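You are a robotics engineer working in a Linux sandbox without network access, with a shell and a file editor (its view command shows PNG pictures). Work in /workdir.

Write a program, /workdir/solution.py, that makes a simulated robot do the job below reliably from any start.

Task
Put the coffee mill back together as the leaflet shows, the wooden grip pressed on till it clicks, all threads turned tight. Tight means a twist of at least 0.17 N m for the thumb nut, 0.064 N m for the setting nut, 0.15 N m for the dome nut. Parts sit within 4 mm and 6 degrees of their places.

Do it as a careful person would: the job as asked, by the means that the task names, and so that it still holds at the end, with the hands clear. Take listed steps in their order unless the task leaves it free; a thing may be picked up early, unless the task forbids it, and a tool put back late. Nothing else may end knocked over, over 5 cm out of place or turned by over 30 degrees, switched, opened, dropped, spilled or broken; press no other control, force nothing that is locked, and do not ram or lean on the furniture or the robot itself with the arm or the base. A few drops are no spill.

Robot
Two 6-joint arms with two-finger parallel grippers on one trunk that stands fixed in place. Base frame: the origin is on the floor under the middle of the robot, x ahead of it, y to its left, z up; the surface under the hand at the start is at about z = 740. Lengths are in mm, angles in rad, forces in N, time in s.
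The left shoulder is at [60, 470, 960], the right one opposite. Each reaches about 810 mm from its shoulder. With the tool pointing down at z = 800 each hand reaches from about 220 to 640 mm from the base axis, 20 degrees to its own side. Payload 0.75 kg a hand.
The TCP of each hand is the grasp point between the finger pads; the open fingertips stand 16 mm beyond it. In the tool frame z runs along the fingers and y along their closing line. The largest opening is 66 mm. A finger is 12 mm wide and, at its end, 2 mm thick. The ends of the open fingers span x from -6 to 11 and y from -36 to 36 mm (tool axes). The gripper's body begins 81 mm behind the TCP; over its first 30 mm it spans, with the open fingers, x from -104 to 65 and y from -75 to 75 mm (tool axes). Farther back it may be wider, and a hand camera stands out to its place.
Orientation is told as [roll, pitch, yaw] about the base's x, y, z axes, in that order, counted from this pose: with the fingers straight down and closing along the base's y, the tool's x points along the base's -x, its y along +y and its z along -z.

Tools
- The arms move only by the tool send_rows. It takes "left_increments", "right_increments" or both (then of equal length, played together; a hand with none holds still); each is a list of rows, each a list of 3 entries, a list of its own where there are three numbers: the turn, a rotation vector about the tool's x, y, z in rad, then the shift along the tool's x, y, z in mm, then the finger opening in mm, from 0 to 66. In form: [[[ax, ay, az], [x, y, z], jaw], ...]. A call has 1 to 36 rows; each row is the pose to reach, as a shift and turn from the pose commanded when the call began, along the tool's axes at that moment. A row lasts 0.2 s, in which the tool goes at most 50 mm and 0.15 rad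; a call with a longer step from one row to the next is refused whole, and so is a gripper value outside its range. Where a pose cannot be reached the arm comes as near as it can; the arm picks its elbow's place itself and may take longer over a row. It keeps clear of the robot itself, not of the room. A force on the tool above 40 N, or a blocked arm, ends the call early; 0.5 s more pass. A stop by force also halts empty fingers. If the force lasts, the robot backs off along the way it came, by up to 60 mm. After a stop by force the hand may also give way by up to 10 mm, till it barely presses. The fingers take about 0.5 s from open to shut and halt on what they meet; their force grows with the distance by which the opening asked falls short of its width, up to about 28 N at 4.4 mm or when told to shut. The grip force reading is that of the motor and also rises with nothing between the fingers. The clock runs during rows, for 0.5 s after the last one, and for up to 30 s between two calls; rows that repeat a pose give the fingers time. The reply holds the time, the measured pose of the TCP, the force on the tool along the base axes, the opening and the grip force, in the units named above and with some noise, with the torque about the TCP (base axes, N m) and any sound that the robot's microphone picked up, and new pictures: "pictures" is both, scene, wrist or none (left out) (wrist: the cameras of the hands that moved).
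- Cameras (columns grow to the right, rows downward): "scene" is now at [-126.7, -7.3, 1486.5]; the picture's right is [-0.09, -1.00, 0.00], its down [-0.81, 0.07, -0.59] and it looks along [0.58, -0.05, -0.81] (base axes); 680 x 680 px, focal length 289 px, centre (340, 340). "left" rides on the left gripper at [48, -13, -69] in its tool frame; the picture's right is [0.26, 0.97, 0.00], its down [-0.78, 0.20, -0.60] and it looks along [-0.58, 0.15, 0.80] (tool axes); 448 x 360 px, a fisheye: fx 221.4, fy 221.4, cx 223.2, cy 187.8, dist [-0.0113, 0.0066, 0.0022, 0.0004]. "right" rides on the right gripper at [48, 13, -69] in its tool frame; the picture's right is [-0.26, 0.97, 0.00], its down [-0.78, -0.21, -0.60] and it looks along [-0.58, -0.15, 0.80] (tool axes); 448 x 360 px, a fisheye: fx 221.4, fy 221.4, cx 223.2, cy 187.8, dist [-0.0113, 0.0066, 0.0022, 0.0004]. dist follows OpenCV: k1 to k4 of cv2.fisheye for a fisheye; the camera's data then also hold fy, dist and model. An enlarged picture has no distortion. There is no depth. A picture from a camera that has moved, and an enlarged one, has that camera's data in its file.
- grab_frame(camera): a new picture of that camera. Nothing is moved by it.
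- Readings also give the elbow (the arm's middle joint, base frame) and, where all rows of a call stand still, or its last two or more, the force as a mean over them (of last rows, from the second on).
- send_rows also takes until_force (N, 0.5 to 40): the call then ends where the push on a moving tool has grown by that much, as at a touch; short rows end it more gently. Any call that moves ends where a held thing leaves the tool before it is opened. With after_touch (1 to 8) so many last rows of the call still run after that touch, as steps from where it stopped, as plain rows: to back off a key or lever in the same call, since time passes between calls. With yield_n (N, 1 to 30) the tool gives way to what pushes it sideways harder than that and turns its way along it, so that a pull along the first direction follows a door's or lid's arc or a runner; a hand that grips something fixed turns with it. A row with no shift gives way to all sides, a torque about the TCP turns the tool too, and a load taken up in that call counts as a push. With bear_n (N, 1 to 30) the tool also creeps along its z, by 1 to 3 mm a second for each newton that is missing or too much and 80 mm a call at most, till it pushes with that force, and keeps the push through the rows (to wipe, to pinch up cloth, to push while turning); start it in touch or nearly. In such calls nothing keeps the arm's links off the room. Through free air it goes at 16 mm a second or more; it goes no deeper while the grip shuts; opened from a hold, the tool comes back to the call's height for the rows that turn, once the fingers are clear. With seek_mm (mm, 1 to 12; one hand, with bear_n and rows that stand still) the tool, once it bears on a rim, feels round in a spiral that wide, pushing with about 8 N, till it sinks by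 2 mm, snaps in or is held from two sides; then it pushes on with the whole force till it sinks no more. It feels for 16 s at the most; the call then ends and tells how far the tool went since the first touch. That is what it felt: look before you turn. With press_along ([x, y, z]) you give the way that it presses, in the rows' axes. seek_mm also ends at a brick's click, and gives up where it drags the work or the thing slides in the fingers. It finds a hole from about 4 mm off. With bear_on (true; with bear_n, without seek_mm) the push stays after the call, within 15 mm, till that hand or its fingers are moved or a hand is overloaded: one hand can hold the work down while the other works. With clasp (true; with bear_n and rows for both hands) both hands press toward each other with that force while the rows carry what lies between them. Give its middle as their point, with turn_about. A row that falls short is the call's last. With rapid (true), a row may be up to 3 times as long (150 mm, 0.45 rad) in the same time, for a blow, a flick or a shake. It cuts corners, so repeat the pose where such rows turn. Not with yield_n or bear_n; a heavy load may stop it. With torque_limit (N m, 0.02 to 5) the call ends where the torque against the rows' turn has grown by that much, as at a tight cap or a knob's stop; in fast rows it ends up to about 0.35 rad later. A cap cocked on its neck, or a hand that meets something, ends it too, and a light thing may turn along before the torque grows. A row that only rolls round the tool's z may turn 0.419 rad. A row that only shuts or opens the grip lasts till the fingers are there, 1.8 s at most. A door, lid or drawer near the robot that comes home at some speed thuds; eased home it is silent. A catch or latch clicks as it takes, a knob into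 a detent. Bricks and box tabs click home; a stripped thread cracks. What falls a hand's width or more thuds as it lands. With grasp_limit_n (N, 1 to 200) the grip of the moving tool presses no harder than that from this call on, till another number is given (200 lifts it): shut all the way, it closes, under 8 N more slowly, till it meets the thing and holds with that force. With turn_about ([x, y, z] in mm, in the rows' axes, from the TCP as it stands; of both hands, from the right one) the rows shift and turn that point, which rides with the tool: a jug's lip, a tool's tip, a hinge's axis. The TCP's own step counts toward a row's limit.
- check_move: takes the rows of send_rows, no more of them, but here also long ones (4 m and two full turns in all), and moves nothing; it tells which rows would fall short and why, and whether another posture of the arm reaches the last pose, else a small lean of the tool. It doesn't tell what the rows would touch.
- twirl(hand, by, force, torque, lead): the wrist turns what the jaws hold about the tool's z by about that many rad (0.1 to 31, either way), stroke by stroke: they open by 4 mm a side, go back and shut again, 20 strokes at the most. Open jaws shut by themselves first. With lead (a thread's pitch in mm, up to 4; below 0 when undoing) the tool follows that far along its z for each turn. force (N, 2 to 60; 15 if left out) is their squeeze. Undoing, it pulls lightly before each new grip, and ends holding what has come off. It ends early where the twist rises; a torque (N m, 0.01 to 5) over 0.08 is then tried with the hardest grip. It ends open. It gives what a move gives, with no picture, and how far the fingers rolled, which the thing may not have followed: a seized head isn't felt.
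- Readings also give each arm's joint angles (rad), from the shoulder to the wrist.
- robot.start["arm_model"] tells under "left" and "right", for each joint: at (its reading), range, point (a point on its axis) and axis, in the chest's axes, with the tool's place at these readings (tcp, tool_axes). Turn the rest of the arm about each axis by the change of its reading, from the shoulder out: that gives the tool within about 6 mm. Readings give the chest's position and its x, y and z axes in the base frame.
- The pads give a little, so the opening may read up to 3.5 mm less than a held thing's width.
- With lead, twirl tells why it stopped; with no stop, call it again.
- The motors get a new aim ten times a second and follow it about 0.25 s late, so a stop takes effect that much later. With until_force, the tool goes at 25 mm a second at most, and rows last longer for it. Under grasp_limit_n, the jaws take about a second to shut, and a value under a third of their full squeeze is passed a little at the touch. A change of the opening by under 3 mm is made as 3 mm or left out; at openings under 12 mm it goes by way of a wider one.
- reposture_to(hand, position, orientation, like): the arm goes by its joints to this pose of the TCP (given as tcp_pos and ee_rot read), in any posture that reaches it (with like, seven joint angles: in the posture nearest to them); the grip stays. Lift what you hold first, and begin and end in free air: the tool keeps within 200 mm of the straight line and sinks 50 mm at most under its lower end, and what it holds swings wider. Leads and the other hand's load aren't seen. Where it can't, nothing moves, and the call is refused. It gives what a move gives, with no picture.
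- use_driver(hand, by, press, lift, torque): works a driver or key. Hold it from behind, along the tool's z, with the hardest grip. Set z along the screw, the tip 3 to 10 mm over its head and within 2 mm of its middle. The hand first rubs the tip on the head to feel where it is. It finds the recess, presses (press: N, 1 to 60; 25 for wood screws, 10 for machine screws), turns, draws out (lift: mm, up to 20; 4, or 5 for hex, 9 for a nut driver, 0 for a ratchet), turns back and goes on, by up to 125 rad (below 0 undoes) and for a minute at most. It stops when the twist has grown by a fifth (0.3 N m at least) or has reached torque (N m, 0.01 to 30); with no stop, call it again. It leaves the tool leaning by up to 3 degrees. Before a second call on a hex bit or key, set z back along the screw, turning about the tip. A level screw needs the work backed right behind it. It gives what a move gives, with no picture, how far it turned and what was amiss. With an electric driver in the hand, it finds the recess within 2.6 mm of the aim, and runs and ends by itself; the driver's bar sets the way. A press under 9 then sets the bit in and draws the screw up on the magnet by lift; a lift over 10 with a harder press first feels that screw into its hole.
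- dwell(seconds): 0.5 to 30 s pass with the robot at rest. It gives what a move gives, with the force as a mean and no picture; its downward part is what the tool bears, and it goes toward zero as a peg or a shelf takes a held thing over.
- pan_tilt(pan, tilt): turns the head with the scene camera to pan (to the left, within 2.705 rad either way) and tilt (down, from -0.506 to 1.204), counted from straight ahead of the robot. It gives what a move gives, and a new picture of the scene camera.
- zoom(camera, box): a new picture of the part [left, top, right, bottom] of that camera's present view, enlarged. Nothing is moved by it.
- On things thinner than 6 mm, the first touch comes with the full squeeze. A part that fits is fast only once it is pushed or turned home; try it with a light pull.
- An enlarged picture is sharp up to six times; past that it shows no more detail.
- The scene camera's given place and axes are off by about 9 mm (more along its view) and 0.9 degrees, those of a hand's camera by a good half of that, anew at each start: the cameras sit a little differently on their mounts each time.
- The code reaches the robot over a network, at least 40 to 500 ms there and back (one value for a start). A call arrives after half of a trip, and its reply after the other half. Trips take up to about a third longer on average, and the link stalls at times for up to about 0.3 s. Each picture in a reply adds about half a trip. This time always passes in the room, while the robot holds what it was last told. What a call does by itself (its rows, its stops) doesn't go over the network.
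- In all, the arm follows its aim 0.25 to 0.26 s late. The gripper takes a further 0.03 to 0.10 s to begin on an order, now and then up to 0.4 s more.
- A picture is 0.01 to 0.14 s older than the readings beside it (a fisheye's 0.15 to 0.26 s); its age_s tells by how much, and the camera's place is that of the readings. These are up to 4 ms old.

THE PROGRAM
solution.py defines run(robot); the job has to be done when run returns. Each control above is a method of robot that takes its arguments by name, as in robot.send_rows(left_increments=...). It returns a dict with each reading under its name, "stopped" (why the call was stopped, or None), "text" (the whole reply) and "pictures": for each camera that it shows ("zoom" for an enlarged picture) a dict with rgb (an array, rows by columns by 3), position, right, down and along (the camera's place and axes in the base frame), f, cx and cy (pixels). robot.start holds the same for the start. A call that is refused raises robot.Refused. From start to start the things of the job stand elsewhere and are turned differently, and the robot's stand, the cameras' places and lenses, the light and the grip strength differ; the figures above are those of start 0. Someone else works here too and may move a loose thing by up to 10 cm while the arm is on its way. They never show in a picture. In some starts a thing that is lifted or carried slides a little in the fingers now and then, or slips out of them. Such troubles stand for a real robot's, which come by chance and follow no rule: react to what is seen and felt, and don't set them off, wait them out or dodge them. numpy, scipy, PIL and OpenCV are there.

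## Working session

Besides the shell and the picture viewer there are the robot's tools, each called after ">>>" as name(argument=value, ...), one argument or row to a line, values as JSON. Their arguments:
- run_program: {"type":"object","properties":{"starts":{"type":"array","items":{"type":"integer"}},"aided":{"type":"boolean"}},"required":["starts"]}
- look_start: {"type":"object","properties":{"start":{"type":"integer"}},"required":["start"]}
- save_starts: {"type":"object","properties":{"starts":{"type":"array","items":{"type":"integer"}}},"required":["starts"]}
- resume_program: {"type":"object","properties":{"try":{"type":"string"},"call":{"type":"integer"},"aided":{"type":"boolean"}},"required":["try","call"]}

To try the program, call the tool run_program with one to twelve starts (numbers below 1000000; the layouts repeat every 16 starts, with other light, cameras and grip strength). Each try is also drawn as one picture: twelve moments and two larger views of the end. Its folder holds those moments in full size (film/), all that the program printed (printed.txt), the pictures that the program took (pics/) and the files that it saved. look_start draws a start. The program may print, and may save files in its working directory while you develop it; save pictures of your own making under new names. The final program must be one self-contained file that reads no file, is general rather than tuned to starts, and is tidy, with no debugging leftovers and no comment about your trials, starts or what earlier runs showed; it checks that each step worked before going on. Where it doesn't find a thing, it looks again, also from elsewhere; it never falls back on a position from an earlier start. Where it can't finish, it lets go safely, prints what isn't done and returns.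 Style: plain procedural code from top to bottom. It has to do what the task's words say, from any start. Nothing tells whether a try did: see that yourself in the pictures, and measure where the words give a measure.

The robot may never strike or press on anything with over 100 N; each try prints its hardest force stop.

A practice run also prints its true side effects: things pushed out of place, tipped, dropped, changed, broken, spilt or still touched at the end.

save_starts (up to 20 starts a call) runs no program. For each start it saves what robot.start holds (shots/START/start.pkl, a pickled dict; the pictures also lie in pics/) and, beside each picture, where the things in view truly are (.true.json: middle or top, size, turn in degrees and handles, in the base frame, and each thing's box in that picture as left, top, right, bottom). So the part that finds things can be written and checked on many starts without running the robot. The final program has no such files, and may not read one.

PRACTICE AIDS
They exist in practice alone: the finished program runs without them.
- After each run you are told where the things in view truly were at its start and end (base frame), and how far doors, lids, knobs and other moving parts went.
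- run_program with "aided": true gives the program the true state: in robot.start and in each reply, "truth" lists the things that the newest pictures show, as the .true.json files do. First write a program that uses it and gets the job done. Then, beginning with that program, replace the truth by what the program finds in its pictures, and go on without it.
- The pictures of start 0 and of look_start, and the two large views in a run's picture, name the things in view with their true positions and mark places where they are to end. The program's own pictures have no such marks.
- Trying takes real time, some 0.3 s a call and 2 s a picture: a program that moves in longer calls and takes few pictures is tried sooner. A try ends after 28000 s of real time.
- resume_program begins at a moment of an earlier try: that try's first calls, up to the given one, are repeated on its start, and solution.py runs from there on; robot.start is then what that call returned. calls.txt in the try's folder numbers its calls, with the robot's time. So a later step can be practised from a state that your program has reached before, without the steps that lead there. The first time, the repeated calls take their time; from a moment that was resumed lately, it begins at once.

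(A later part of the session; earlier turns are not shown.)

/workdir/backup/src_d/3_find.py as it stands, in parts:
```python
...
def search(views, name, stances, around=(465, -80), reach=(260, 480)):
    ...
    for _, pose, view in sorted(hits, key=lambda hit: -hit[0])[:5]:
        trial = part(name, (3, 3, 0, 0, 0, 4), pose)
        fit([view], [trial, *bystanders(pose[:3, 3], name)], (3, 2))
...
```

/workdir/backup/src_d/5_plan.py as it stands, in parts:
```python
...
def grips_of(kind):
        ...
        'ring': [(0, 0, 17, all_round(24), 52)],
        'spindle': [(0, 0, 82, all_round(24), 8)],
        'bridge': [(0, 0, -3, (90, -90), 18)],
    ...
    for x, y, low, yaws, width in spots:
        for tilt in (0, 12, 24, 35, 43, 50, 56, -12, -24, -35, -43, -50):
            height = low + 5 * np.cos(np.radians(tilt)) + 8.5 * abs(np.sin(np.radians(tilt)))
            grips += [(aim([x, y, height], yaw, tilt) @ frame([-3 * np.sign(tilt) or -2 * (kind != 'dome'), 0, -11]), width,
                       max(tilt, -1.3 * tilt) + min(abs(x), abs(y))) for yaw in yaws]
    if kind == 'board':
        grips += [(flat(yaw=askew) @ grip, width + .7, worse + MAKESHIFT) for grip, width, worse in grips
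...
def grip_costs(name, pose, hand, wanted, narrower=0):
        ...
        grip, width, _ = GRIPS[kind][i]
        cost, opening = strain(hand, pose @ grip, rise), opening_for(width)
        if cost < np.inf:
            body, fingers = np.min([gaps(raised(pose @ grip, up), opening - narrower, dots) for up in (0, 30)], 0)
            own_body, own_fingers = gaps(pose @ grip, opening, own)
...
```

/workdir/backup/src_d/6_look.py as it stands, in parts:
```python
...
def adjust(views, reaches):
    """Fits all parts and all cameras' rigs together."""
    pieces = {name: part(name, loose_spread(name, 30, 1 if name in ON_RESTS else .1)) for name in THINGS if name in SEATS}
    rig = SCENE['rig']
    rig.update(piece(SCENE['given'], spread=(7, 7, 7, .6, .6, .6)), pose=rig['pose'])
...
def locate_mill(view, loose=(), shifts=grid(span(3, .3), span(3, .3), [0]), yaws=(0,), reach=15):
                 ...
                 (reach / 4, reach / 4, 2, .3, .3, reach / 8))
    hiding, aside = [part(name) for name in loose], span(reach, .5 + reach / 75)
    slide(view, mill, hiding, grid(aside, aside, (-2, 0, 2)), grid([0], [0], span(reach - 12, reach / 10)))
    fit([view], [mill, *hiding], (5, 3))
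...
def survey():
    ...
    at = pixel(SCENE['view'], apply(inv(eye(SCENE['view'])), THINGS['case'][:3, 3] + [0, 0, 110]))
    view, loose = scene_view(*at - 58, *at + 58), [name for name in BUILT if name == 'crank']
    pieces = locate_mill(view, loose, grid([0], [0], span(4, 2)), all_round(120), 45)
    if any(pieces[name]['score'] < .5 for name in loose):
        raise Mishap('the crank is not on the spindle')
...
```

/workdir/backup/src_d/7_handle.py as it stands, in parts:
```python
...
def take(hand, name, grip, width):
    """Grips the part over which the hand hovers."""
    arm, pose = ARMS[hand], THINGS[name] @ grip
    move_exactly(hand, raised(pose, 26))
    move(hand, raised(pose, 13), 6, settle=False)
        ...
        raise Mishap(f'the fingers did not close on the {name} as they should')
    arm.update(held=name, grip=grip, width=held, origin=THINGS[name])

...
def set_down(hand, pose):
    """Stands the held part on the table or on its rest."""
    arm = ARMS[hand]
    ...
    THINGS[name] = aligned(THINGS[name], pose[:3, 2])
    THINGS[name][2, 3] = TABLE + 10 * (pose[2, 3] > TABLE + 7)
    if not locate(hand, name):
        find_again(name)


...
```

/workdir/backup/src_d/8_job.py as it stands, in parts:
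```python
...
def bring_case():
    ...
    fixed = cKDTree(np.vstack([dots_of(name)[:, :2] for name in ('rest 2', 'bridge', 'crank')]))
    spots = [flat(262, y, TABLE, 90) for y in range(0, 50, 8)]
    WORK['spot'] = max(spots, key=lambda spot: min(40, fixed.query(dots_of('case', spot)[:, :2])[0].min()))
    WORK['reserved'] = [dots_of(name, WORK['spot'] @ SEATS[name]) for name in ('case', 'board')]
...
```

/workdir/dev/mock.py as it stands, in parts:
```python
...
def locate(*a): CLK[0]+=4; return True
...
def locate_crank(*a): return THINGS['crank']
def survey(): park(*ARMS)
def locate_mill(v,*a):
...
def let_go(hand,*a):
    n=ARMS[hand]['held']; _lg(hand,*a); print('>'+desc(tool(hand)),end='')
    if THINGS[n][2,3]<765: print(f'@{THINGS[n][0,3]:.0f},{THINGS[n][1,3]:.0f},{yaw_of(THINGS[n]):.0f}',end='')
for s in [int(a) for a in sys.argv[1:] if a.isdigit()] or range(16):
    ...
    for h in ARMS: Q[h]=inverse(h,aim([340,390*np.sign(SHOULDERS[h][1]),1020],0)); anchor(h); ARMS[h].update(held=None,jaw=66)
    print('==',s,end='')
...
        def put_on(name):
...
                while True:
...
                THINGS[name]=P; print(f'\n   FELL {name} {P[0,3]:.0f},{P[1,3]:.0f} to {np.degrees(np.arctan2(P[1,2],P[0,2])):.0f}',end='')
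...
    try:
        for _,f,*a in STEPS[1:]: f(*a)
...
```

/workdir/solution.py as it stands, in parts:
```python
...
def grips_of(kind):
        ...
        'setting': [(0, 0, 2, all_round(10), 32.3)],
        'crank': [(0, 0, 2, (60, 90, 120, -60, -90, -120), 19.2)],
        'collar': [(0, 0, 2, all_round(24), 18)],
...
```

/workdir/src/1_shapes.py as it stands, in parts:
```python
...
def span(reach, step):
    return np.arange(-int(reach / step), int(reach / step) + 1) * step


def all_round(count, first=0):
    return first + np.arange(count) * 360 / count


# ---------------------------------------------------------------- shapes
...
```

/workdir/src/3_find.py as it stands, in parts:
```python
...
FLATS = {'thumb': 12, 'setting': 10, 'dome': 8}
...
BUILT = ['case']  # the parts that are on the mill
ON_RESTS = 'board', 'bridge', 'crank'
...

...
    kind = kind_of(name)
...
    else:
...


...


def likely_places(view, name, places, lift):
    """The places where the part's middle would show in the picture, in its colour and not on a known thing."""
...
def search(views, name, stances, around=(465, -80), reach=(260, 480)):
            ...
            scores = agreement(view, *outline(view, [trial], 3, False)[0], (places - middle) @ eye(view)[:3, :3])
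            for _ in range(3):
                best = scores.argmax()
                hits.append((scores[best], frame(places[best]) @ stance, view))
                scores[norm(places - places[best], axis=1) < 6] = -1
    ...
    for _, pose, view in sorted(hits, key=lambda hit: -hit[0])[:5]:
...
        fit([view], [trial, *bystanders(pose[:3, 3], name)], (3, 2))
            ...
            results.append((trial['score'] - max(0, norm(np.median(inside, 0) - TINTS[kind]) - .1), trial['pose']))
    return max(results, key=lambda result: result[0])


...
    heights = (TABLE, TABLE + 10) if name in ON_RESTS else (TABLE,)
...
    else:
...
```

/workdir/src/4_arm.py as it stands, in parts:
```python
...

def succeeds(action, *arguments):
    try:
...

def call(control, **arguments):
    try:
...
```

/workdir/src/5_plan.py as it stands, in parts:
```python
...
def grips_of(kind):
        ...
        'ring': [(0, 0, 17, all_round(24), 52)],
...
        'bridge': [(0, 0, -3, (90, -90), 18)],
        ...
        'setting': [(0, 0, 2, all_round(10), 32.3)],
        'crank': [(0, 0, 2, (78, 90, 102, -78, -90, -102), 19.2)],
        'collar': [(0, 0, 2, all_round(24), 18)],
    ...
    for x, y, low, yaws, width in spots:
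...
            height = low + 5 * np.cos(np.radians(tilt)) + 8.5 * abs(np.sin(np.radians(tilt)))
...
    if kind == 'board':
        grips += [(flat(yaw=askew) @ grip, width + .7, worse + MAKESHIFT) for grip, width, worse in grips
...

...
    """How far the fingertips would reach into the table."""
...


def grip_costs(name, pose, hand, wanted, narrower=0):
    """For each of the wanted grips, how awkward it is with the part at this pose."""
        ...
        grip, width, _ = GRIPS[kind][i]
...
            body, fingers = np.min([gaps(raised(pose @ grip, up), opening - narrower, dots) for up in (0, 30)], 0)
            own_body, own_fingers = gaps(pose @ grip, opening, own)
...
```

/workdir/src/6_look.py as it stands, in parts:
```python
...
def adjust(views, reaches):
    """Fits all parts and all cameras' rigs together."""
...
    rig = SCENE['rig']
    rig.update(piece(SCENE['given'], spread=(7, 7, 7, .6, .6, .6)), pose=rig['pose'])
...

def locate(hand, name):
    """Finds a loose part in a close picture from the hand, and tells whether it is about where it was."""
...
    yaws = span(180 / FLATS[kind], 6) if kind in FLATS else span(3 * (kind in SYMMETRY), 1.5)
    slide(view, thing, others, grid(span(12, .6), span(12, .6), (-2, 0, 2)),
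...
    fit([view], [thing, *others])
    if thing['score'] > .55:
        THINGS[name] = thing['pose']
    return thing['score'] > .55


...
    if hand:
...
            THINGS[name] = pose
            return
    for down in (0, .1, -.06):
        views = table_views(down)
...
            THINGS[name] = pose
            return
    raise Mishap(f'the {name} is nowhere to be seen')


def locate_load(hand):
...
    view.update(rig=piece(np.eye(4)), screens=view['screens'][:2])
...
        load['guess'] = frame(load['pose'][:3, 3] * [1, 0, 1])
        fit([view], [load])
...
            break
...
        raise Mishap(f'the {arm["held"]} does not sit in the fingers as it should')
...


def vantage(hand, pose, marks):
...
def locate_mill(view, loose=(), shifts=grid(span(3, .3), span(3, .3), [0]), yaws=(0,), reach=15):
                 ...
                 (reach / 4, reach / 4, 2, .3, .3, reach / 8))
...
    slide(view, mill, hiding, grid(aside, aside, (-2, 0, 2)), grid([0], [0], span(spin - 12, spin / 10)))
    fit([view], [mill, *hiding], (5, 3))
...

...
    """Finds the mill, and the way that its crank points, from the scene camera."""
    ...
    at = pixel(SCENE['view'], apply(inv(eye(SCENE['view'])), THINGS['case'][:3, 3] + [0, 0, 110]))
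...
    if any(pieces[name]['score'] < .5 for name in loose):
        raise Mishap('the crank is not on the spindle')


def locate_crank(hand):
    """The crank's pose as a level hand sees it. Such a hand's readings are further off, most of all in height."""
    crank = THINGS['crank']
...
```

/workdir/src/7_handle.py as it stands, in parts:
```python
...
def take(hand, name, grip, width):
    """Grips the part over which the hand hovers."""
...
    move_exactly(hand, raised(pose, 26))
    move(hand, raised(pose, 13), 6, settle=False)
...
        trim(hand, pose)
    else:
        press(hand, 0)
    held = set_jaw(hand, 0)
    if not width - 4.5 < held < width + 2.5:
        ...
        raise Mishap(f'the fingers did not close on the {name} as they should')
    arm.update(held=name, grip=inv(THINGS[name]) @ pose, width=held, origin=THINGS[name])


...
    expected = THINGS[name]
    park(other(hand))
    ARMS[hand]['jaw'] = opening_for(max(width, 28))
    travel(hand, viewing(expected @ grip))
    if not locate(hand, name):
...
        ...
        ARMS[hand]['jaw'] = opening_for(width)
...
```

View /tmp/a.png

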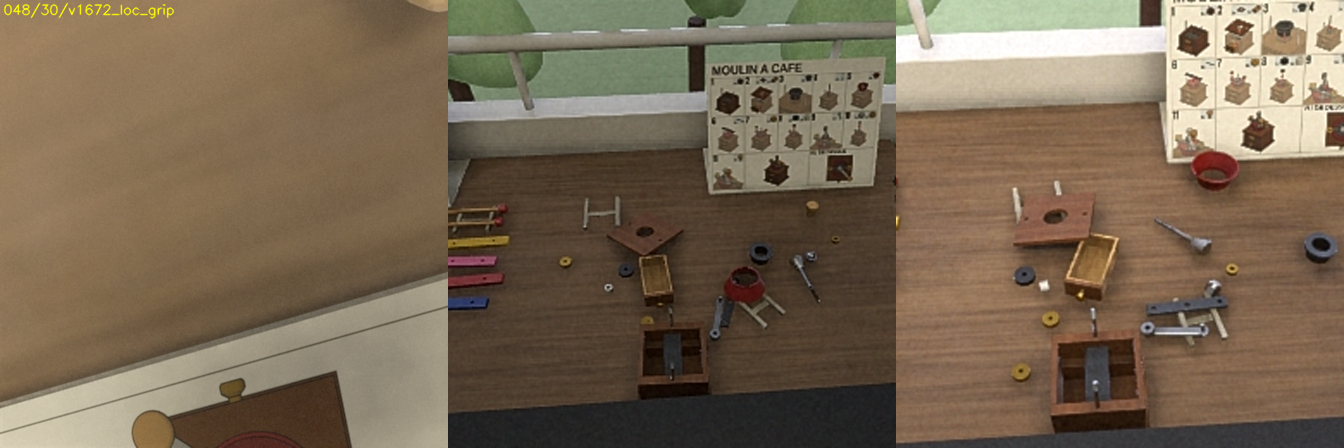

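```bash
cd /workdir && cat > /tmp/e.py <<'E'
exec(open('/workdir/dev/ed.py').read())
sub('3_find.py',"BUILT = ['case']","LYING = {'ring': 73, 'spindle': 96, 'spacer': 90, 'collar': 90, 'dome': 90, 'grip': 76}  # tilts once toppled\nBUILT = ['case']",
'''def likely_places(''','''def fallen(name, yaw=0):
    """Poses over the origin in which a part may lie after a fall: on its side, or leaning on something."""
    kind = kind_of(name)
    if kind in LYING:
        angles = grid(all_round(90 if kind == 'spindle' else 36), [LYING[kind]], [22.5 * (kind == 'dome')])
    else:
        angles = [(way, lean, yaw + more - way) for way, lean, more in grid(all_round(12), (6, 13, 20), span(10, 5))]
    return [frame([0, 0, TABLE - (DOTS[kind] @ axes[2]).min()], axes)
            for axes in Rotation.from_euler('ZYZ', angles, degrees=True).as_matrix()]


def loose_spread(name, pose, aside, up):
    """How far a part on the table may be from its supposed pose."""
    askew = tilt_of(pose) > 1
    return aside, aside, up + askew, 3 * askew, 3 * askew, 6 * (askew or kind_of(name) in {**SYMMETRY, **FLATS})


def likely_places(''',
"trial = part(name, (3, 3, 0, 0, 0, 4), pose)","trial = part(name, loose_spread(name, pose, 3, 0), pose)",
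'''    return max(results, key=lambda result: result[0])
''','''    return max(results, key=lambda result: result[0])


def search_any_way_up(views, name, *area):
    heights = (TABLE, TABLE + 10) if name in ON_RESTS else (TABLE,)
    score, pose = search(views, name, [stance for height in heights for stance in standing(name, height)], *area)
    if kind_of(name) in LYING:
        rival = search(views, name, fallen(name), *area)
    elif 0 < score < .8:
        rival = search(views, name, fallen(name, yaw_of(pose)), dots_of(name, pose).mean(0), (30, 30))
    else:
        return score, pose
    return rival if rival[0] > score + .07 else (score, pose)
''')
fn('5_plan.py','all_round','')
sub('1_shapes.py','''+ 1) * step

''','''+ 1) * step


def all_round(count, first=0):
    return first + np.arange(count) * 360 / count

''')
fn('6_look.py','loose_spread','')
sub('6_look.py',"""    pieces = {name: part(name, loose_spread(name, 30, 1 if name in ON_RESTS else .1)) for name in THINGS if name in SEATS}
""","""    pieces = {name: part(name, loose_spread(name, pose, 30, 1 if name in ON_RESTS else .1))
              for name, pose in THINGS.items() if name in SEATS}
""",
"grid([0], [0], span(reach - 12, reach / 10)))","grid([0], [0], span(spin - 12, spin / 10)))",
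"    hiding, aside = [part(name) for name in loose], span(reach, .5 + reach / 75)","    hiding, aside, spin = [part(name) for name in loose], span(reach, .5 + reach / 75), min(reach, 45)",
"def survey():","def survey(reach=45):",
"""    view, loose = scene_view(*at - 58, *at + 58), [name for name in BUILT if name == 'crank']
    pieces = locate_mill(view, loose, grid([0], [0], span(4, 2)), all_round(120), 45)
""","""    view, loose = scene_view(*at - 43 - reach / 3, *at + 43 + reach / 3), [name for name in BUILT if name == 'crank']
    pieces = locate_mill(view, loose, grid([0], [0], span(4, 2)), all_round(120), reach)
""","spindle')\n\n\n\n","spindle')\n\n\n")
fn('6_look.py','locate','''
def locate(hand, name):
    """Finds a loose part in a close picture from the hand, and tells whether it is about where it was."""
    kind, pose, view = kind_of(name), THINGS[name], close_view(hand, dots_of(name))
    thing, others = part(name, loose_spread(name, pose, 3, 2)), bystanders(pose[:3, 3], name)
    yaws = span(180 / FLATS[kind], 6) if kind in FLATS else span(3 * (kind in SYMMETRY), 1.5)
    slide(view, thing, others, grid(span(12, .6), span(12, .6), (-2, 0, 2)),
          grid([0], [0], span(16, 2) if tilt_of(pose) > 1 else yaws))
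    fit([view], [thing, *others])
    if thing['score'] > .55:
        THINGS[name] = thing['pose']
    return thing['score'] > .55
''')
fn('6_look.py','find_again','''
def find_again(name, hand=None):
    """Looks for a loose part: under the hand if one is over it, then from the scene camera, nearby and all over."""
    near = dots_of(name).mean(0)
    if hand:
        score, pose = search_any_way_up([hand_view(hand)], name, near, (30, 30))
        if score > .7:
            THINGS[name] = pose
            return
    for down in (0, .1, -.06):
        views = table_views(down)
        score, pose = search_any_way_up(views, name, near, (150, 150))
        if score < .7:
            score, pose = max((score, pose), search_any_way_up(views, name), key=lambda found: found[0])
        if score > .5:
            THINGS[name] = pose
            return
    raise Mishap(f'the {name} is nowhere to be seen')
''')
fn('6_look.py','locate_load','''
def locate_load(hand):
    """Finds how the held part sits in the fingers, and gives the degrees by which it has tipped in them."""
    arm, pinch, tries = ARMS[hand], frame([3, 0, 9]), []
    kind, view = kind_of(arm['held']), close_view(hand, dots_of(arm['held'], tool(hand) @ inv(arm['grip'])))
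    view.update(rig=piece(np.eye(4)), screens=view['screens'][:2])
    for wide in (False, True):
        load = piece(pinch, [(SHAPES[kind], inv(arm['grip'] @ pinch))], (2, .8, 1, *np.add((1, 3, 2), 5 * wide)))
        slide(view, load, [], grid(span(7 + 4 * wide, .5), span(1.5, .5), span(6 + 4 * wide, 1)),
              grid(span(12 * wide, 6), span(6 + 15 * wide, 3), span(16 * wide * (kind in SYMMETRY), 4)))
        load['guess'] = frame(load['pose'][:3, 3] * [1, 0, 1])
        fit([view], [load])
        tries.append((load['score'] - .08 * wide, load['pose']))
        if load['score'] > .68:
            break
    score, pose = max(tries, key=lambda entry: entry[0])
    if score < .45:
        raise Mishap(f'the {arm["held"]} does not sit in the fingers as it should')
    before, arm['grip'] = arm['grip'], arm['grip'] @ pinch @ inv(pose)
    return tilt_of(before @ inv(arm['grip']))
''')
sub('5_plan.py',"(60, 90, 120, -60, -90, -120)","(78, 90, 102, -78, -90, -102)",
"'spindle': [(0, 0, 82, all_round(24), 8)],","'spindle': [(0, 0, z, all_round(24), 8) for z in (82, 34)],",
"""        for tilt in (0, 12, 24, 35, 43, 50, 56, -12, -24, -35, -43, -50):
            height = low + 5 * np.cos(np.radians(tilt)) + 8.5 * abs(np.sin(np.radians(tilt)))
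            grips += [(aim([x, y, height], yaw, tilt) @ frame([-3 * np.sign(tilt) or -2 * (kind != 'dome'), 0, -11]), width,
                       max(tilt, -1.3 * tilt) + min(abs(x), abs(y))) for yaw in yaws]
""","""        for tilt in (0, 12, 24, 35, 43, 50, 56, -12, -24, -35, -43, -50) + (64, 80, 96, 115, -80) * (kind in LYING):
            height = low + 5 * np.cos(np.radians(tilt)) + 8.5 * abs(np.sin(np.radians(tilt)))
            if abs(tilt) > 70:
                height = min(height, DOTS[kind][:, 2].max() - 4)
            pads = frame([-3 * np.sign(tilt) or -2 * (kind != 'dome'), 0, -11])
            worse = max(tilt, -1.3 * tilt) + min(abs(x), abs(y)) + MAKESHIFT * (abs(tilt) > 60 or low == 34)
            grips += [(aim([x, y, height], yaw, tilt) @ pads, width, worse) for yaw in yaws]
""",
"def grip_costs(","""def sunk(pose, opening):
    \"\"\"How far the fingertips would reach into the table.\"\"\"
    return max(0, TABLE + .5 - apply(pose, grid((-2, 9), (-opening / 2, opening / 2), [16]))[:, 2].min())


def grip_costs(""",
"""        cost, opening = strain(hand, pose @ grip, rise), opening_for(width)
        if cost < np.inf:
""","""        cost, opening = strain(hand, pose @ grip, rise) + 100 * abs((pose @ grip)[2, 1]), opening_for(width)
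        if cost < np.inf and sunk(pose @ grip, opening) < 6:
""")
sub('7_handle.py',
"""    arm, pose = ARMS[hand], THINGS[name] @ grip
    move_exactly""","""    arm, pose = ARMS[hand], raised(THINGS[name] @ grip, sunk(THINGS[name] @ grip, opening_for(width)))
    move_exactly""",
"""    glide(hand, pose, -1.2, [0, 0, 10], 2)
    trim(hand, pose)
""","""    if glide(hand, pose, -1.2, [0, 0, 10], 2):
        trim(hand, pose)
    else:
        press(hand, 0)
""",
"arm.update(held=name, grip=grip,","arm.update(held=name, grip=inv(THINGS[name]) @ pose,",
'"""Stands the held part on','"""Puts the held part on',
"""    THINGS[name][2, 3] = TABLE + 10 * (pose[2, 3] > TABLE + 7)
    if not locate(hand, name):
        find_again(name)
""","""    THINGS[name][2, 3] = pose[2, 3] if pose[2, 3] > TABLE + 7 else TABLE
    if not locate(hand, name):
        find_again(name, hand)
""",
"""        if not locate(hand, name):
            find_again(name)
""","""        if not locate(hand, name):
            find_again(name, hand)
""",
"""    for _ in range(3):
        plan = plan_carry(name, THINGS[name], goal, tilts)
""","""    for _ in range(5):
        plan = tilt_of(THINGS[name]) < 30 and plan_carry(name, THINGS[name], goal, tilts)
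""")
fn('7_handle.py','spare_spot','''
def spare_spot(name, stance, goal, tilts):
    """A free place on the table to which a part can be brought, and from which it can be stood up or taken to the goal."""
    others = cKDTree(obstacles(name)[:, :2])
    footprint = DOTS[kind_of(name)][::len(DOTS[kind_of(name)]) // 150 + 1]
    lying = tilt_of(stance) > 30
    turning = lying or kind_of(name) in SYMMETRY
    spots = grid(range(260, 601, 20), span(280, 20), all_round(12) if turning else [0])
    detours = sum(weight * norm(spots[:, :2] - pose[:2, 3], axis=1)
                  + (turning and not lying) * ((spots[:, 2] - yaw_of(pose) + 180) % 360 - 180) ** 2 / 50
                  for pose, weight in ((THINGS[name], 1), (goal, 1.5)))
    spots = [flat(x, y, 0, yaw) @ stance for x, y, yaw in spots[np.argsort(detours)]]
    for room, drop in ((45, 0), (25, 0), (25, 5), (12, 5)):
        free = (raised(spot, drop) for spot in spots if norm(spot[:2, 3] - WORK['spot'][:2, 3]) > 135 + room
                and apply(spot, footprint)[:, 1].max() < 335 - room
                and others.query(apply(spot, footprint)[:, :2], distance_upper_bound=room)[0].min() > room
                and not in_the_way(name, spot))
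        good = []
        for _, spot in zip(range(80), free):
            onward = (plan_carry(name, spot, flat(*spot[:2, 3], TABLE)) if lying
                      else plan_carry(name, raised(spot, -drop), goal, tilts))
            there = onward and plan_carry(name, THINGS[name], spot)
            if there:
                good.append((there[0] + onward[0], spot))
            if len(good) == (12 if turning else 3):
                break
        if good:
            return min(good, key=lambda entry: entry[0])[1]
''')
fn('7_handle.py','put_aside','''
def put_aside(name, goal, tilts):
    """Moves a part to a better place on the table. A toppled one is stood up, or else turned so that it can be."""
    if not plan_carry(name, THINGS[name], THINGS[name]):
        raise Mishap(f'no hand can get at the {name}')
    spot = spare_spot(name, flat(z=TABLE), goal, tilts)
    if spot is None and kind_of(name) in LYING:
        spot = spare_spot(name, fallen(name)[0], goal, tilts)
    if spot is None:
        raise Mishap(f'no hand can bring the {name} to its place')
    hand, grip, width, end = plan_carry(name, THINGS[name], spot)[1:]
    if reach_for(hand, name, grip, width):
        move(hand, raised(tool(hand), 40))
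        locate_load(hand)
        set_down(hand, end)
''')
fn('7_handle.py','grasp','''
def grasp(name, goal, tilts=ANY_TILT):
    """Grips a part so that it can be brought to the goal. Gives the hand and the pose in which the part will arrive."""
    for _ in range(5):
        hand, grip, width, end = way_for(name, goal, tilts)
        if reach_for(hand, name, grip, width):
            return hand, end
    raise Mishap(f'the {name} could not be gripped')
''')
sub('7_handle.py','def let_go(','''def reach_for(hand, name, grip, width):
    """Goes to a part and grips it if it is still where it was; if not, finds it again and gives False."""
    expected = THINGS[name]
    park(other(hand))
    ARMS[hand]['jaw'] = opening_for(max(width, 28))
    travel(hand, viewing(expected @ grip))
    if not locate(hand, name):
        find_again(name, hand)
    elif norm(THINGS[name][:3, 3] - expected[:3, 3]) < 6:
        ARMS[hand]['jaw'] = opening_for(width)
        take(hand, name, grip, width)
    return ARMS[hand]['held'] == name


def let_go(''',"    for _ in range(5):\n        plan =","    for _ in range(7):\n        plan =")
sub('8_job.py',
"""    spots = [flat(262, y, TABLE, 90) for y in range(0, 50, 8)]
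""","""    yaw = next((yaw for yaw in range(90, 100, 2) if clears_base(flat(262, 0, TABLE, yaw))), 100)
    spots = [flat(262, y, TABLE, yaw) for y in range(0, 50, 8)]
""",
"def bring_case():","""def clears_base(spot):
    \"\"\"Whether the robot, which goes by its readings, lets the right gripper pass its base plate with the tray.\"\"\"
    return apply(forward('right', angles_for('right', spot @ aim([-75, 0, 45], 0, 43))), [0, 0, -92])[0] > 267


def bring_case():""",
"""        if name not in ('case', 'bridge', 'crank') and in_the_way(name, THINGS[name]):
            put_aside(name, goal, tilts_for(name))
""","""        for _ in range(4):
            if name not in ('case', 'bridge', 'crank') and in_the_way(name, THINGS[name]):
                put_aside(name, goal, tilts_for(name))
""",
"""    locate_load(hand)
    if name != 'board':""","""    if locate_load(hand) > (5 if name == 'dome' else 9):
        raise Mishap(f'the {name} has tipped in the fingers')
    if name != 'board':""")
fn('8_job.py','add_tray','''
def start_tray(hand):
    """Brings the tray's far end into its slot. A tray that misses the slot shows by pushing the case along."""
    for y, z in 2 * np.array(BESIDE[:1] + BESIDE[:5]):
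        travel(hand, THINGS['case'] @ flat(-145, 0, 30) @ ARMS[hand]['grip'], 30)
        learn_lag(hand)
        locate_load(hand)
        locate_mill(hand_view(hand))
        slot = aligned(THINGS['case']) @ flat(0, y, TRAY_IN_HAND[2, 3] + z)
        for x in (-135, -124, -106):
            move_exactly(hand, slot @ flat(x) @ ARMS[hand]['grip'], 5)
        if succeeds(locate_mill, hand_view(hand)) and (inv(slot) @ THINGS['case'])[0, 3] < 6:
            return slot
        move(hand, slot @ flat(-145) @ ARMS[hand]['grip'])
    raise Mishap('the tray does not go into its slot')


def add_tray():
    hand, _ = grasp('tray', THINGS['case'] @ TRAY_IN_HAND, TRAY_TILTS)
    move(hand, raised(tool(hand), 40), 10)
    slot = start_tray(hand)
    for x in (-80, TRAY_IN_HAND[0, 3]):
        move_exactly(hand, slot @ flat(x) @ ARMS[hand]['grip'], 5)
    let_go(hand, 0)
    BUILT.append('tray')
    THINGS['tray'] = seat_of('tray') @ flat(-37.5)
    move(hand, frame(-45 * THINGS['case'][:3, 0]) @ tool(hand))
''')
s=open('/workdir/src/8_job.py').read(); a=s.index('def succeeds'); b=s.index('def attempt'); t=s[a:b]; open('/workdir/src/8_job.py','w').write(s[:a]+s[b:])
sub('4_arm.py','def call(',t+'def call(')
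E
python3 /tmp/e.py && python3 - <<'E'
s=open('/workdir/dev/mock.py').read()
s=s.replace("def locate_load(*a): CLK[0]+=4","def locate_load(*a): CLK[0]+=4; return 0").replace("    print('==',s,end='')","""    print('==',s,end='')
    if 'f' in sys.argv:
        rng=np.random.default_rng(s); _po=globals().setdefault('_PO',put_on)
        def put_on(name):
            if kind_of(name) in LYING:
                tr=cKDTree(obstacles(name))
                while True:
                    F=fallen(name); P=frame([*THINGS[name][:2,3]+rng.uniform(-60,60,2),0])@F[rng.integers(len(F))]
                    if tr.query(dots_of(name,P))[0].min()>4 and dots_of(name,P)[:,0].max()<728: break
                THINGS[name]=P; print(f'\\n   FELL {name} {P[0,3]:.0f},{P[1,3]:.0f} to {np.degrees(np.arctan2(P[1,2],P[0,2])):.0f}',end='')
                try: return _po(name)
                except Mishap as e: print(' MISHAP',e,end=''); THINGS[name]=flat(480,-330,TABLE)
            return _po(name)""").replace("if THINGS[n][2,3]<745","if THINGS[n][2,3]<765")
open('/workdir/dev/mock.py','w').write(s)
E
(python3 dev/mock.py 0 1 2 3 4 5 6 7 c > /tmp/m1 2>&1 &  python3 dev/mock.py 0 1 2 4 f > /tmp/m2 2>&1; wait); grep -o "== [0-9]*\|crank:[^ ]*\|NEAR.*\|LIMIT.*\|MISHAP.*\|ROW.*\|sim .*\|Error.*" /tmp/m1 | tr '\n' ' '; echo; grep "FELL\|sim\|Error" /tmp/m2 | sed 's/v \[.*//' | cut -c1-220
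```

```text
Still running in the background as job /tmp/bash_jobs.1000/45dd23aa31cf (pid 10595).
```

```bash
grep -o "== [0-9]*\|crank:[^ ]*\|NEAR.*\|LIMIT.*\|MISHAP.*\|ROW.*\|sim .*\|Error.*" /tmp/m1 | tr '\n' ' '; echo; grep "FELL\|sim\|Error" /tmp/m2 | sed 's/v \[.*//' | cut -c1-220; ps aux | grep mock | head
```

```text
== 0 NEAR left thumb 0.1 [309.34  55.71 876.84] NEAR left thumb -1.7 [309.34  55.71 876.84] NEAR left thumb -3.2 [309.34  55.71 876.84] NEAR left thumb -3.2 [309.34  55.71 921.84] NEAR left thumb 2 0.8 [210.46  49.16 878.41] NEAR left thumb 2 -0.4 [210.46  49.16 878.41] NEAR left thumb 2 -0.5 [210.46  49.16 878.41] NEAR left thumb 2 -0.5 [210.46  49.16 923.41] NEAR left thumb 2 -0.8 [210.03  50.36 875.66] NEAR left thumb 2 -3.4 [208.01  56.   862.39] NEAR left thumb 2 -7.0 [206.07  61.44 849.62] NEAR left thumb 2 -7.3 [206.07  61.44 849.62] NEAR left thumb 2 -7.7 [206.07  61.44 849.62] NEAR left thumb 2 -7.7 [206.07  61.44 894.62] NEAR left thumb 2 -0.5 [311.88  51.49 889.5 ] NEAR left thumb 2 -3.3 [308.68  56.81 873.71] NEAR left thumb 2 -4.6 [305.55  62.01 858.51] NEAR left thumb 2 -7.9 [302.5   67.08 843.83] NEAR left thumb 2 -6.3 [302.5   67.08 843.83] NEAR left thumb 2 -7.7 [302.5   67.08 843.83] NEAR left thumb 2 -7.9 [302.5   67.08 888.83] NEAR left thumb 2 -2.4 [525.77 190.06 803.5 ] NEAR left setting -4.1 [254.45  63.77 859.3 ] NEAR left setting -7.8 [250.93  71.12 839.5 ] NEAR left setting -8.7 [250.93  71.12 839.5 ] NEAR left setting -10.8 [250.93  71.12 839.5 ] NEAR left setting -10.8 [250.93  71.12 884.5 ] crank:r:az82/t-12v NEAR left dome 0.7 [260.55  51.02 923.45] NEAR left dome 0.2 [261.19  49.7  927.96] NEAR left dome 0.4 [261.19  49.7  927.96] NEAR left dome 0.2 [261.19  49.7  927.96] NEAR left dome 0.4 [261.19  49.7  927.96] NEAR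 left dome 0.2 [261.19  49.7  927.96] NEAR left dome 0.4 [261.19  49.7  927.96] NEAR left dome 0.2 [261.19  49.7  927.96] NEAR left dome 0.4 [261.19  49.7  927.96] NEAR left dome 0.2 [261.19  49.7  927.96] NEAR left dome 0.4 [261.19  49.7  927.96] NEAR left dome 0.2 [261.19  49.7  927.96] NEAR left dome 0.4 [261.19  49.7  927.96] MISHAP the crank does not turn with the dome nut sim 1889s calls 902 cpu 13 == 1 NEAR left thumb -1.1 [309.6    7.71 874.92] NEAR left thumb -2.2 [309.6    7.71 874.92] NEAR left thumb -2.8 [309.6    7.71 874.92] NEAR left thumb -2.8 [309.6    7.71 919.92] NEAR left thumb 2 -0.5 [210.62   1.19 876.44] NEAR left thumb 2 -1.4 [210.62   1.19 876.44] NEAR left thumb 2 -1.4 [210.62   1.19 876.44] NEAR left thumb 2 -1.4 [210.62   1.19 921.44] NEAR left thumb 2 -1.5 [210.23   2.41 873.21] NEAR left thumb 2 -4.2 [208.37   8.19 857.52] NEAR left thumb 2 -7.1 [206.55  13.85 842.36] NEAR left thumb 2 -8.0 [206.55  13.85 842.36] NEAR left thumb 2 -8.1 [206.55  13.85 842.36] NEAR left thumb 2 -8.1 [206.55  13.85 887.36] NEAR left thumb 2 -0.5 [311.88   3.49 889.5 ] NEAR left thumb 2 -3.1 [309.     8.82 871.31] NEAR left thumb 2 -5.5 [306.13  14.13 853.72] NEAR left thumb 2 -6.7 [303.29  19.4  836.69] NEAR left thumb 2 -4.9 [303.29  19.4  836.69] NEAR left thumb 2 -7.1 [303.29  19.4  836.69] NEAR left thumb 2 -7.1 [303.29  19.4  881.69] NEAR left thumb 2 -4.8 [493.41  93.59 803.5 ] NEAR left setting -4.7 [255.12  16.01 852.15] NEAR left setting -8.0 [251.78  23.77 828.85] NEAR left setting -11.8 [251.78  23.77 828.85] NEAR left setting -11.8 [251.78  23.77 828.85] NEAR left setting -11.8 [251.78  23.77 873.85] NEAR left setting -2.1 [ 340.  390. 1020.] crank:r:az69/t-0v NEAR left dome 0.8 [260.76   2.89 921.82] NEAR left dome 0.3 [261.3    1.62 927.03] NEAR left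 dome 0.5 [261.3    1.62 927.03] NEAR left dome 0.3 [261.3    1.62 927.03] NEAR left dome 0.5 [261.3    1.62 927.03] NEAR left dome 0.3 [261.3    1.62 927.03] NEAR left dome 0.5 [261.3    1.62 927.03] NEAR left dome 0.3 [261.3    1.62 927.03] NEAR left dome 0.5 [261.3    1.62 927.03] NEAR left dome 0.3 [261.3    1.62 927.03] NEAR left dome 0.5 [261.3    1.62 927.03] NEAR left dome 0.3 [261.3    1.62 927.03] NEAR left dome 0.5 [261.3    1.62 927.03] MISHAP the crank does not turn with the dome nut sim 1887s calls 903 cpu 13 == 2 NEAR left thumb -1.1 [309.6    7.71 874.92] NEAR left thumb -2.2 [309.6    7.71 874.92] NEAR left thumb -2.8 [309.6    7.71 874.92] NEAR left thumb -2.8 [309.6    7.71 919.92] NEAR left thumb 2 -0.5 [210.62   1.19 876.44] NEAR left thumb 2 -1.4 [210.62   1.19 876.44] NEAR left thumb 2 -1.4 [210.62   1.19 876.44] NEAR left thumb 2 -1.4 [210.62   1.19 921.44] NEAR left thumb 2 -1.5 [210.23   2.41 873.21] NEAR left thumb 2 -4.2 [208.37   8.19 857.52] NEAR left thumb 2 -7.1 [206.55  13.85 842.36] NEAR left thumb 2 -8.0 [206.55  13.85 842.36] NEAR left thumb 2 -8.1 [206.55  13.85 842.36] NEAR left thumb 2 -8.1 [206.55  13.85 887.36] NEAR left thumb 2 -0.5 [311.88   3.49 889.5 ] NEAR left thumb 2 -3.1 [309.     8.82 871.31] NEAR left thumb 2 -5.5 [306.13  14.13 853.72] NEAR left thumb 2 -6.7 [303.29  19.4  836.69] NEAR left thumb 2 -4.9 [303.29  19.4  836.69] NEAR left thumb 2 -7.1 [303.29  19.4  836.69] NEAR left thumb 2 -7.1 [303.29  19.4  881.69] NEAR left thumb 2 -4.8 [551.55 167.66 816.98] NEAR left setting -4.7 [255.12  16.01 852.15] NEAR left setting -8.0 [251.78  23.77 828.85] NEAR left setting -11.8 [251.78  23.77 828.85] NEAR left setting -11.8 [251.78  23.77 828.85] NEAR left setting -11.8 [251.78  23.77 873.85] NEAR left setting -2.1 [ 340.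  390. 1020.] crank:r:az-96/t-12v NEAR left dome 0.8 [260.76   2.89 921.82] NEAR left dome 0.3 [261.3    1.62 927.03] NEAR left dome 0.5 [261.3    1.62 927.03] NEAR left dome 0.3 [261.3    1.62 927.03] NEAR left dome 0.5 [261.3    1.62 927.03] NEAR left dome 0.3 [261.3    1.62 927.03] NEAR left dome 0.5 [261.3    1.62 927.03] NEAR left dome 0.3 [261.3    1.62 927.03] NEAR left dome 0.5 [261.3    1.62 927.03] NEAR left dome 0.3 [261.3    1.62 927.03] NEAR left dome 0.5 [261.3    1.62 927.03] NEAR left dome 0.3 [261.3    1.62 927.03] NEAR left dome 0.5 [261.3    1.62 927.03] MISHAP the crank does not turn with the dome nut sim 1869s calls 902 cpu 14 == 3 NEAR left thumb -1.1 [309.6    7.71 874.92] NEAR left thumb -2.2 [309.6    7.71 874.92] NEAR left thumb -2.8 [309.6    7.71 874.92] NEAR left thumb -2.8 [309.6    7.71 919.92] NEAR left thumb 2 -0.5 [210.62   1.19 876.44] NEAR left thumb 2 -1.4 [210.62   1.19 876.44] NEAR left thumb 2 -1.4 [210.62   1.19 876.44] NEAR left thumb 2 -1.4 [210.62   1.19 921.44] NEAR left thumb 2 -1.5 [210.23   2.41 873.21] NEAR left thumb 2 -4.2 [208.37   8.19 857.52] NEAR left thumb 2 -7.1 [206.55  13.85 842.36] NEAR left thumb 2 -8.0 [206.55  13.85 842.36] NEAR left thumb 2 -8.1 [206.55  13.85 842.36] NEAR left thumb 2 -8.1 [206.55  13.85 887.36] NEAR left thumb 2 -0.5 [311.88   3.49 889.5 ] NEAR left thumb 2 -3.1 [309.     8.82 871.31] NEAR left thumb 2 -5.5 [306.13  14.13 853.72] NEAR left thumb 2 -6.7 [303.29  19.4  836.69] NEAR left thumb 2 -4.9 [303.29  19.4  836.69] NEAR left thumb 2 -7.1 [303.29  19.4  836.69] NEAR left thumb 2 -7.1 [303.29  19.4  881.69] NEAR left thumb 2 -4.8 [525.53 159.71 803.5 ] NEAR left setting -4.7 [255.12  16.01 852.15] NEAR left setting -8.0 [251.78  23.77 828.85] NEAR left setting -11.8 [251.78  23.77 828.85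] NEAR left setting -11.8 [251.78  23.77 828.85] NEAR left setting -11.8 [251.78  23.77 873.85] NEAR left setting -2.1 [ 340.  390. 1020.] crank:r:az-62/t-12v NEAR left dome 0.8 [260.76   2.89 921.82] NEAR left dome 0.3 [261.3    1.62 927.03] NEAR left dome 0.5 [261.3    1.62 927.03] NEAR left dome 0.3 [261.3    1.62 927.03] NEAR left dome 0.5 [261.3    1.62 927.03] NEAR left dome 0.3 [261.3    1.62 927.03] NEAR left dome 0.5 [261.3    1.62 927.03] NEAR left dome 0.3 [261.3    1.62 927.03] NEAR left dome 0.5 [261.3    1.62 927.03] NEAR left dome 0.3 [261.3    1.62 927.03] NEAR left dome 0.5 [261.3    1.62 927.03] NEAR left dome 0.3 [261.3    1.62 927.03] NEAR left dome 0.5 [261.3    1.62 927.03] MISHAP the crank does not turn with the dome nut sim 1834s calls 880 cpu 10 == 4 NEAR left thumb -1.1 [309.6    7.71 874.92] NEAR left thumb -2.2 [309.6    7.71 874.92] NEAR left thumb -2.8 [309.6    7.71 874.92] NEAR left thumb -2.8 [309.6    7.71 919.92] NEAR left thumb 2 -0.5 [210.62   1.19 876.44] NEAR left thumb 2 -1.4 [210.62   1.19 876.44] NEAR left thumb 2 -1.4 [210.62   1.19 876.44] NEAR left thumb 2 -1.4 [210.62   1.19 921.44] NEAR left thumb 2 -1.5 [210.23   2.41 873.21] NEAR left thumb 2 -4.2 [208.37   8.19 857.52] NEAR left thumb 2 -7.1 [206.55  13.85 842.36] NEAR left thumb 2 -8.0 [206.55  13.85 842.36] NEAR left thumb 2 -8.1 [206.55  13.85 842.36] NEAR left thumb 2 -8.1 [206.55  13.85 887.36] NEAR left thumb 2 -0.5 [311.88   3.49 889.5 ] NEAR left thumb 2 -3.1 [309.     8.82 871.31] NEAR left thumb 2 -5.5 [306.13  14.13 853.72] NEAR left thumb 2 -6.7 [303.29  19.4  836.69] NEAR left thumb 2 -4.9 [303.29  19.4  836.69] NEAR left thumb 2 -7.1 [303.29  19.4  836.69] NEAR left thumb 2 -7.1 [303.29  19.4  881.69] NEAR left thumb 2 -4.8 [503.53 154.71 803.5 ] NEAR left setting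 -4.7 [255.12  16.01 852.15] NEAR left setting -8.0 [251.78  23.77 828.85] NEAR left setting -11.8 [251.78  23.77 828.85] NEAR left setting -11.8 [251.78  23.77 828.85] NEAR left setting -11.8 [251.78  23.77 873.85] NEAR left setting -2.1 [ 340.  390. 1020.] crank:r:az45/t-0v NEAR left dome 0.8 [260.76   2.89 921.82] NEAR left dome 0.3 [261.3    1.62 927.03] NEAR left dome 0.5 [261.3    1.62 927.03] NEAR left dome 0.3 [261.3    1.62 927.03] NEAR left dome 0.5 [261.3    1.62 927.03] NEAR left dome 0.3 [261.3    1.62 927.03] NEAR left dome 0.5 [261.3    1.62 927.03] NEAR left dome 0.3 [261.3    1.62 927.03] NEAR left dome 0.5 [261.3    1.62 927.03] NEAR left dome 0.3 [261.3    1.62 927.03] NEAR left dome 0.5 [261.3    1.62 927.03] NEAR left dome 0.3 [261.3    1.62 927.03] NEAR left dome 0.5 [261.3    1.62 927.03] MISHAP the crank does not turn with the dome nut sim 1838s calls 880 cpu 9 == 5 NEAR left thumb -1.1 [309.6    7.71 874.92] NEAR left thumb -2.2 [309.6    7.71 874.92] NEAR left thumb -2.8 [309.6    7.71 874.92] NEAR left thumb -2.8 [309.6    7.71 919.92] NEAR left thumb 2 -0.5 [210.62   1.19 876.44] NEAR left thumb 2 -1.4 [210.62   1.19 876.44] NEAR left thumb 2 -1.4 [210.62   1.19 876.44] NEAR left thumb 2 -1.4 [210.62   1.19 921.44] NEAR left thumb 2 -1.5 [210.23   2.41 873.21] NEAR left thumb 2 -4.2 [208.37   8.19 857.52] NEAR left thumb 2 -7.1 [206.55  13.85 842.36] NEAR left thumb 2 -8.0 [206.55  13.85 842.36] NEAR left thumb 2 -8.1 [206.55  13.85 842.36] NEAR left thumb 2 -8.1 [206.55  13.85 887.36] NEAR left thumb 2 -0.5 [311.88   3.49 889.5 ] NEAR left thumb 2 -3.1 [309.     8.82 871.31] NEAR left thumb 2 -5.5 [306.13  14.13 853.72] NEAR left thumb 2 -6.7 [303.29  19.4  836.69] NEAR left thumb 2 -4.9 [303.29  19.4  836.69] NEAR left thumb 2 -7.1 [303.29  19.4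  836.69] NEAR left thumb 2 -7.1 [303.29  19.4  881.69] NEAR left thumb 2 -4.8 [572.62  79.04 829.16] NEAR left setting -4.7 [255.12  16.01 852.15] NEAR left setting -8.0 [251.78  23.77 828.85] NEAR left setting -11.8 [251.78  23.77 828.85] NEAR left setting -11.8 [251.78  23.77 828.85] NEAR left setting -11.8 [251.78  23.77 873.85] NEAR left setting -2.1 [ 340.  390. 1020.] crank:r:az60/t-0v NEAR left dome 0.8 [260.76   2.89 921.82] NEAR left dome 0.3 [261.3    1.62 927.03] NEAR left dome 0.5 [261.3    1.62 927.03] NEAR left dome 0.3 [261.3    1.62 927.03] NEAR left dome 0.5 [261.3    1.62 927.03] NEAR left dome 0.3 [261.3    1.62 927.03] NEAR left dome 0.5 [261.3    1.62 927.03] NEAR left dome 0.3 [261.3    1.62 927.03] NEAR left dome 0.5 [261.3    1.62 927.03] NEAR left dome 0.3 [261.3    1.62 927.03] NEAR left dome 0.5 [261.3    1.62 927.03] NEAR left dome 0.3 [261.3    1.62 927.03] NEAR left dome 0.5 [261.3    1.62 927.03] MISHAP the crank does not turn with the dome nut sim 1832s calls 879 cpu 8 == 6 NEAR left thumb -1.1 [309.6    7.71 874.92] NEAR left thumb -2.2 [309.6    7.71 874.92] NEAR left thumb -2.8 [309.6    7.71 874.92] NEAR left thumb -2.8 [309.6    7.71 919.92] NEAR left thumb 2 -0.5 [210.62   1.19 876.44] NEAR left thumb 2 -1.4 [210.62   1.19 876.44] NEAR left thumb 2 -1.4 [210.62   1.19 876.44] NEAR left thumb 2 -1.4 [210.62   1.19 921.44] NEAR left thumb 2 -1.5 [210.23   2.41 873.21] NEAR left thumb 2 -4.2 [208.37   8.19 857.52] NEAR left thumb 2 -7.1 [206.55  13.85 842.36] NEAR left thumb 2 -8.0 [206.55  13.85 842.36] NEAR left thumb 2 -8.1 [206.55  13.85 842.36] NEAR left thumb 2 -8.1 [206.55  13.85 887.36] NEAR left thumb 2 -0.5 [311.88   3.49 889.5 ] NEAR left thumb 2 -3.1 [309.     8.82 871.31] NEAR left thumb 2 -5.5 [306.13  14.13 853.72] NEAR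 left thumb 2 -6.7 [303.29  19.4  836.69] NEAR left thumb 2 -4.9 [303.29  19.4  836.69] NEAR left thumb 2 -7.1 [303.29  19.4  836.69] NEAR left thumb 2 -7.1 [303.29  19.4  881.69] NEAR left thumb 2 -4.8 [460.66 125.88 803.5 ] NEAR left setting -4.7 [255.12  16.01 852.15] NEAR left setting -8.0 [251.78  23.77 828.85] NEAR left setting -11.8 [251.78  23.77 828.85] NEAR left setting -11.8 [251.78  23.77 828.85] NEAR left setting -11.8 [251.78  23.77 873.85] NEAR left setting -2.1 [ 340.  390. 1020.] crank:r:az-56/t-12v NEAR left dome 0.8 [260.76   2.89 921.82] NEAR left dome 0.3 [261.3    1.62 927.03] NEAR left dome 0.5 [261.3    1.62 927.03] NEAR left dome 0.3 [261.3    1.62 927.03] NEAR left dome 0.5 [261.3    1.62 927.03] NEAR left dome 0.3 [261.3    1.62 927.03] NEAR left dome 0.5 [261.3    1.62 927.03] NEAR left dome 0.3 [261.3    1.62 927.03] NEAR left dome 0.5 [261.3    1.62 927.03] NEAR left dome 0.3 [261.3    1.62 927.03] NEAR left dome 0.5 [261.3    1.62 927.03] NEAR left dome 0.3 [261.3    1.62 927.03] NEAR left dome 0.5 [261.3    1.62 927.03] MISHAP the crank does not turn with the dome nut sim 1785s calls 858 cpu 9 == 7 NEAR left thumb -1.1 [309.6    7.71 874.92] NEAR left thumb -2.2 [309.6    7.71 874.92] NEAR left thumb -2.8 [309.6    7.71 874.92] NEAR left thumb -2.8 [309.6    7.71 919.92] NEAR left thumb 2 -0.5 [210.62   1.19 876.44] NEAR left thumb 2 -1.4 [210.62   1.19 876.44] NEAR left thumb 2 -1.4 [210.62   1.19 876.44] NEAR left thumb 2 -1.4 [210.62   1.19 921.44] NEAR left thumb 2 -1.5 [210.23   2.41 873.21] NEAR left thumb 2 -4.2 [208.37   8.19 857.52] NEAR left thumb 2 -7.1 [206.55  13.85 842.36] NEAR left thumb 2 -8.0 [206.55  13.85 842.36] NEAR left thumb 2 -8.1 [206.55  13.85 842.36] NEAR left thumb 2 -8.1 [206.55  13.85 887.36] NEAR left thumb 2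 -0.5 [311.88   3.49 889.5 ] NEAR left thumb 2 -3.1 [309.     8.82 871.31] NEAR left thumb 2 -5.5 [306.13  14.13 853.72] NEAR left thumb 2 -6.7 [303.29  19.4  836.69] NEAR left thumb 2 -4.9 [303.29  19.4  836.69] NEAR left thumb 2 -7.1 [303.29  19.4  836.69] NEAR left thumb 2 -7.1 [303.29  19.4  881.69] NEAR left thumb 2 -4.8 [534.75  56.2  829.16] NEAR left setting -4.7 [255.12  16.01 852.15] NEAR left setting -8.0 [251.78  23.77 828.85] NEAR left setting -11.8 [251.78  23.77 828.85] NEAR left setting -11.8 [251.78  23.77 828.85] NEAR left setting -11.8 [251.78  23.77 873.85] NEAR left setting -2.1 [ 340.  390. 1020.] crank:r:az-81/t-12v NEAR left dome 0.8 [260.76   2.89 921.82] NEAR left dome 0.3 [261.3    1.62 927.03] NEAR left dome 0.5 [261.3    1.62 927.03] NEAR left dome 0.3 [261.3    1.62 927.03] NEAR left dome 0.5 [261.3    1.62 927.03] NEAR left dome 0.3 [261.3    1.62 927.03] NEAR left dome 0.5 [261.3    1.62 927.03] NEAR left dome 0.3 [261.3    1.62 927.03] NEAR left dome 0.5 [261.3    1.62 927.03] NEAR left dome 0.3 [261.3    1.62 927.03] NEAR left dome 0.5 [261.3    1.62 927.03] NEAR left dome 0.3 [261.3    1.62 927.03] NEAR left dome 0.5 [261.3    1.62 927.03] MISHAP the crank does not turn with the dome nut sim 1881s calls 902 cpu 15 
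agent    10628  0.0  0.0   4320  2616 ?        S    06:42   0:00 grep mock
```

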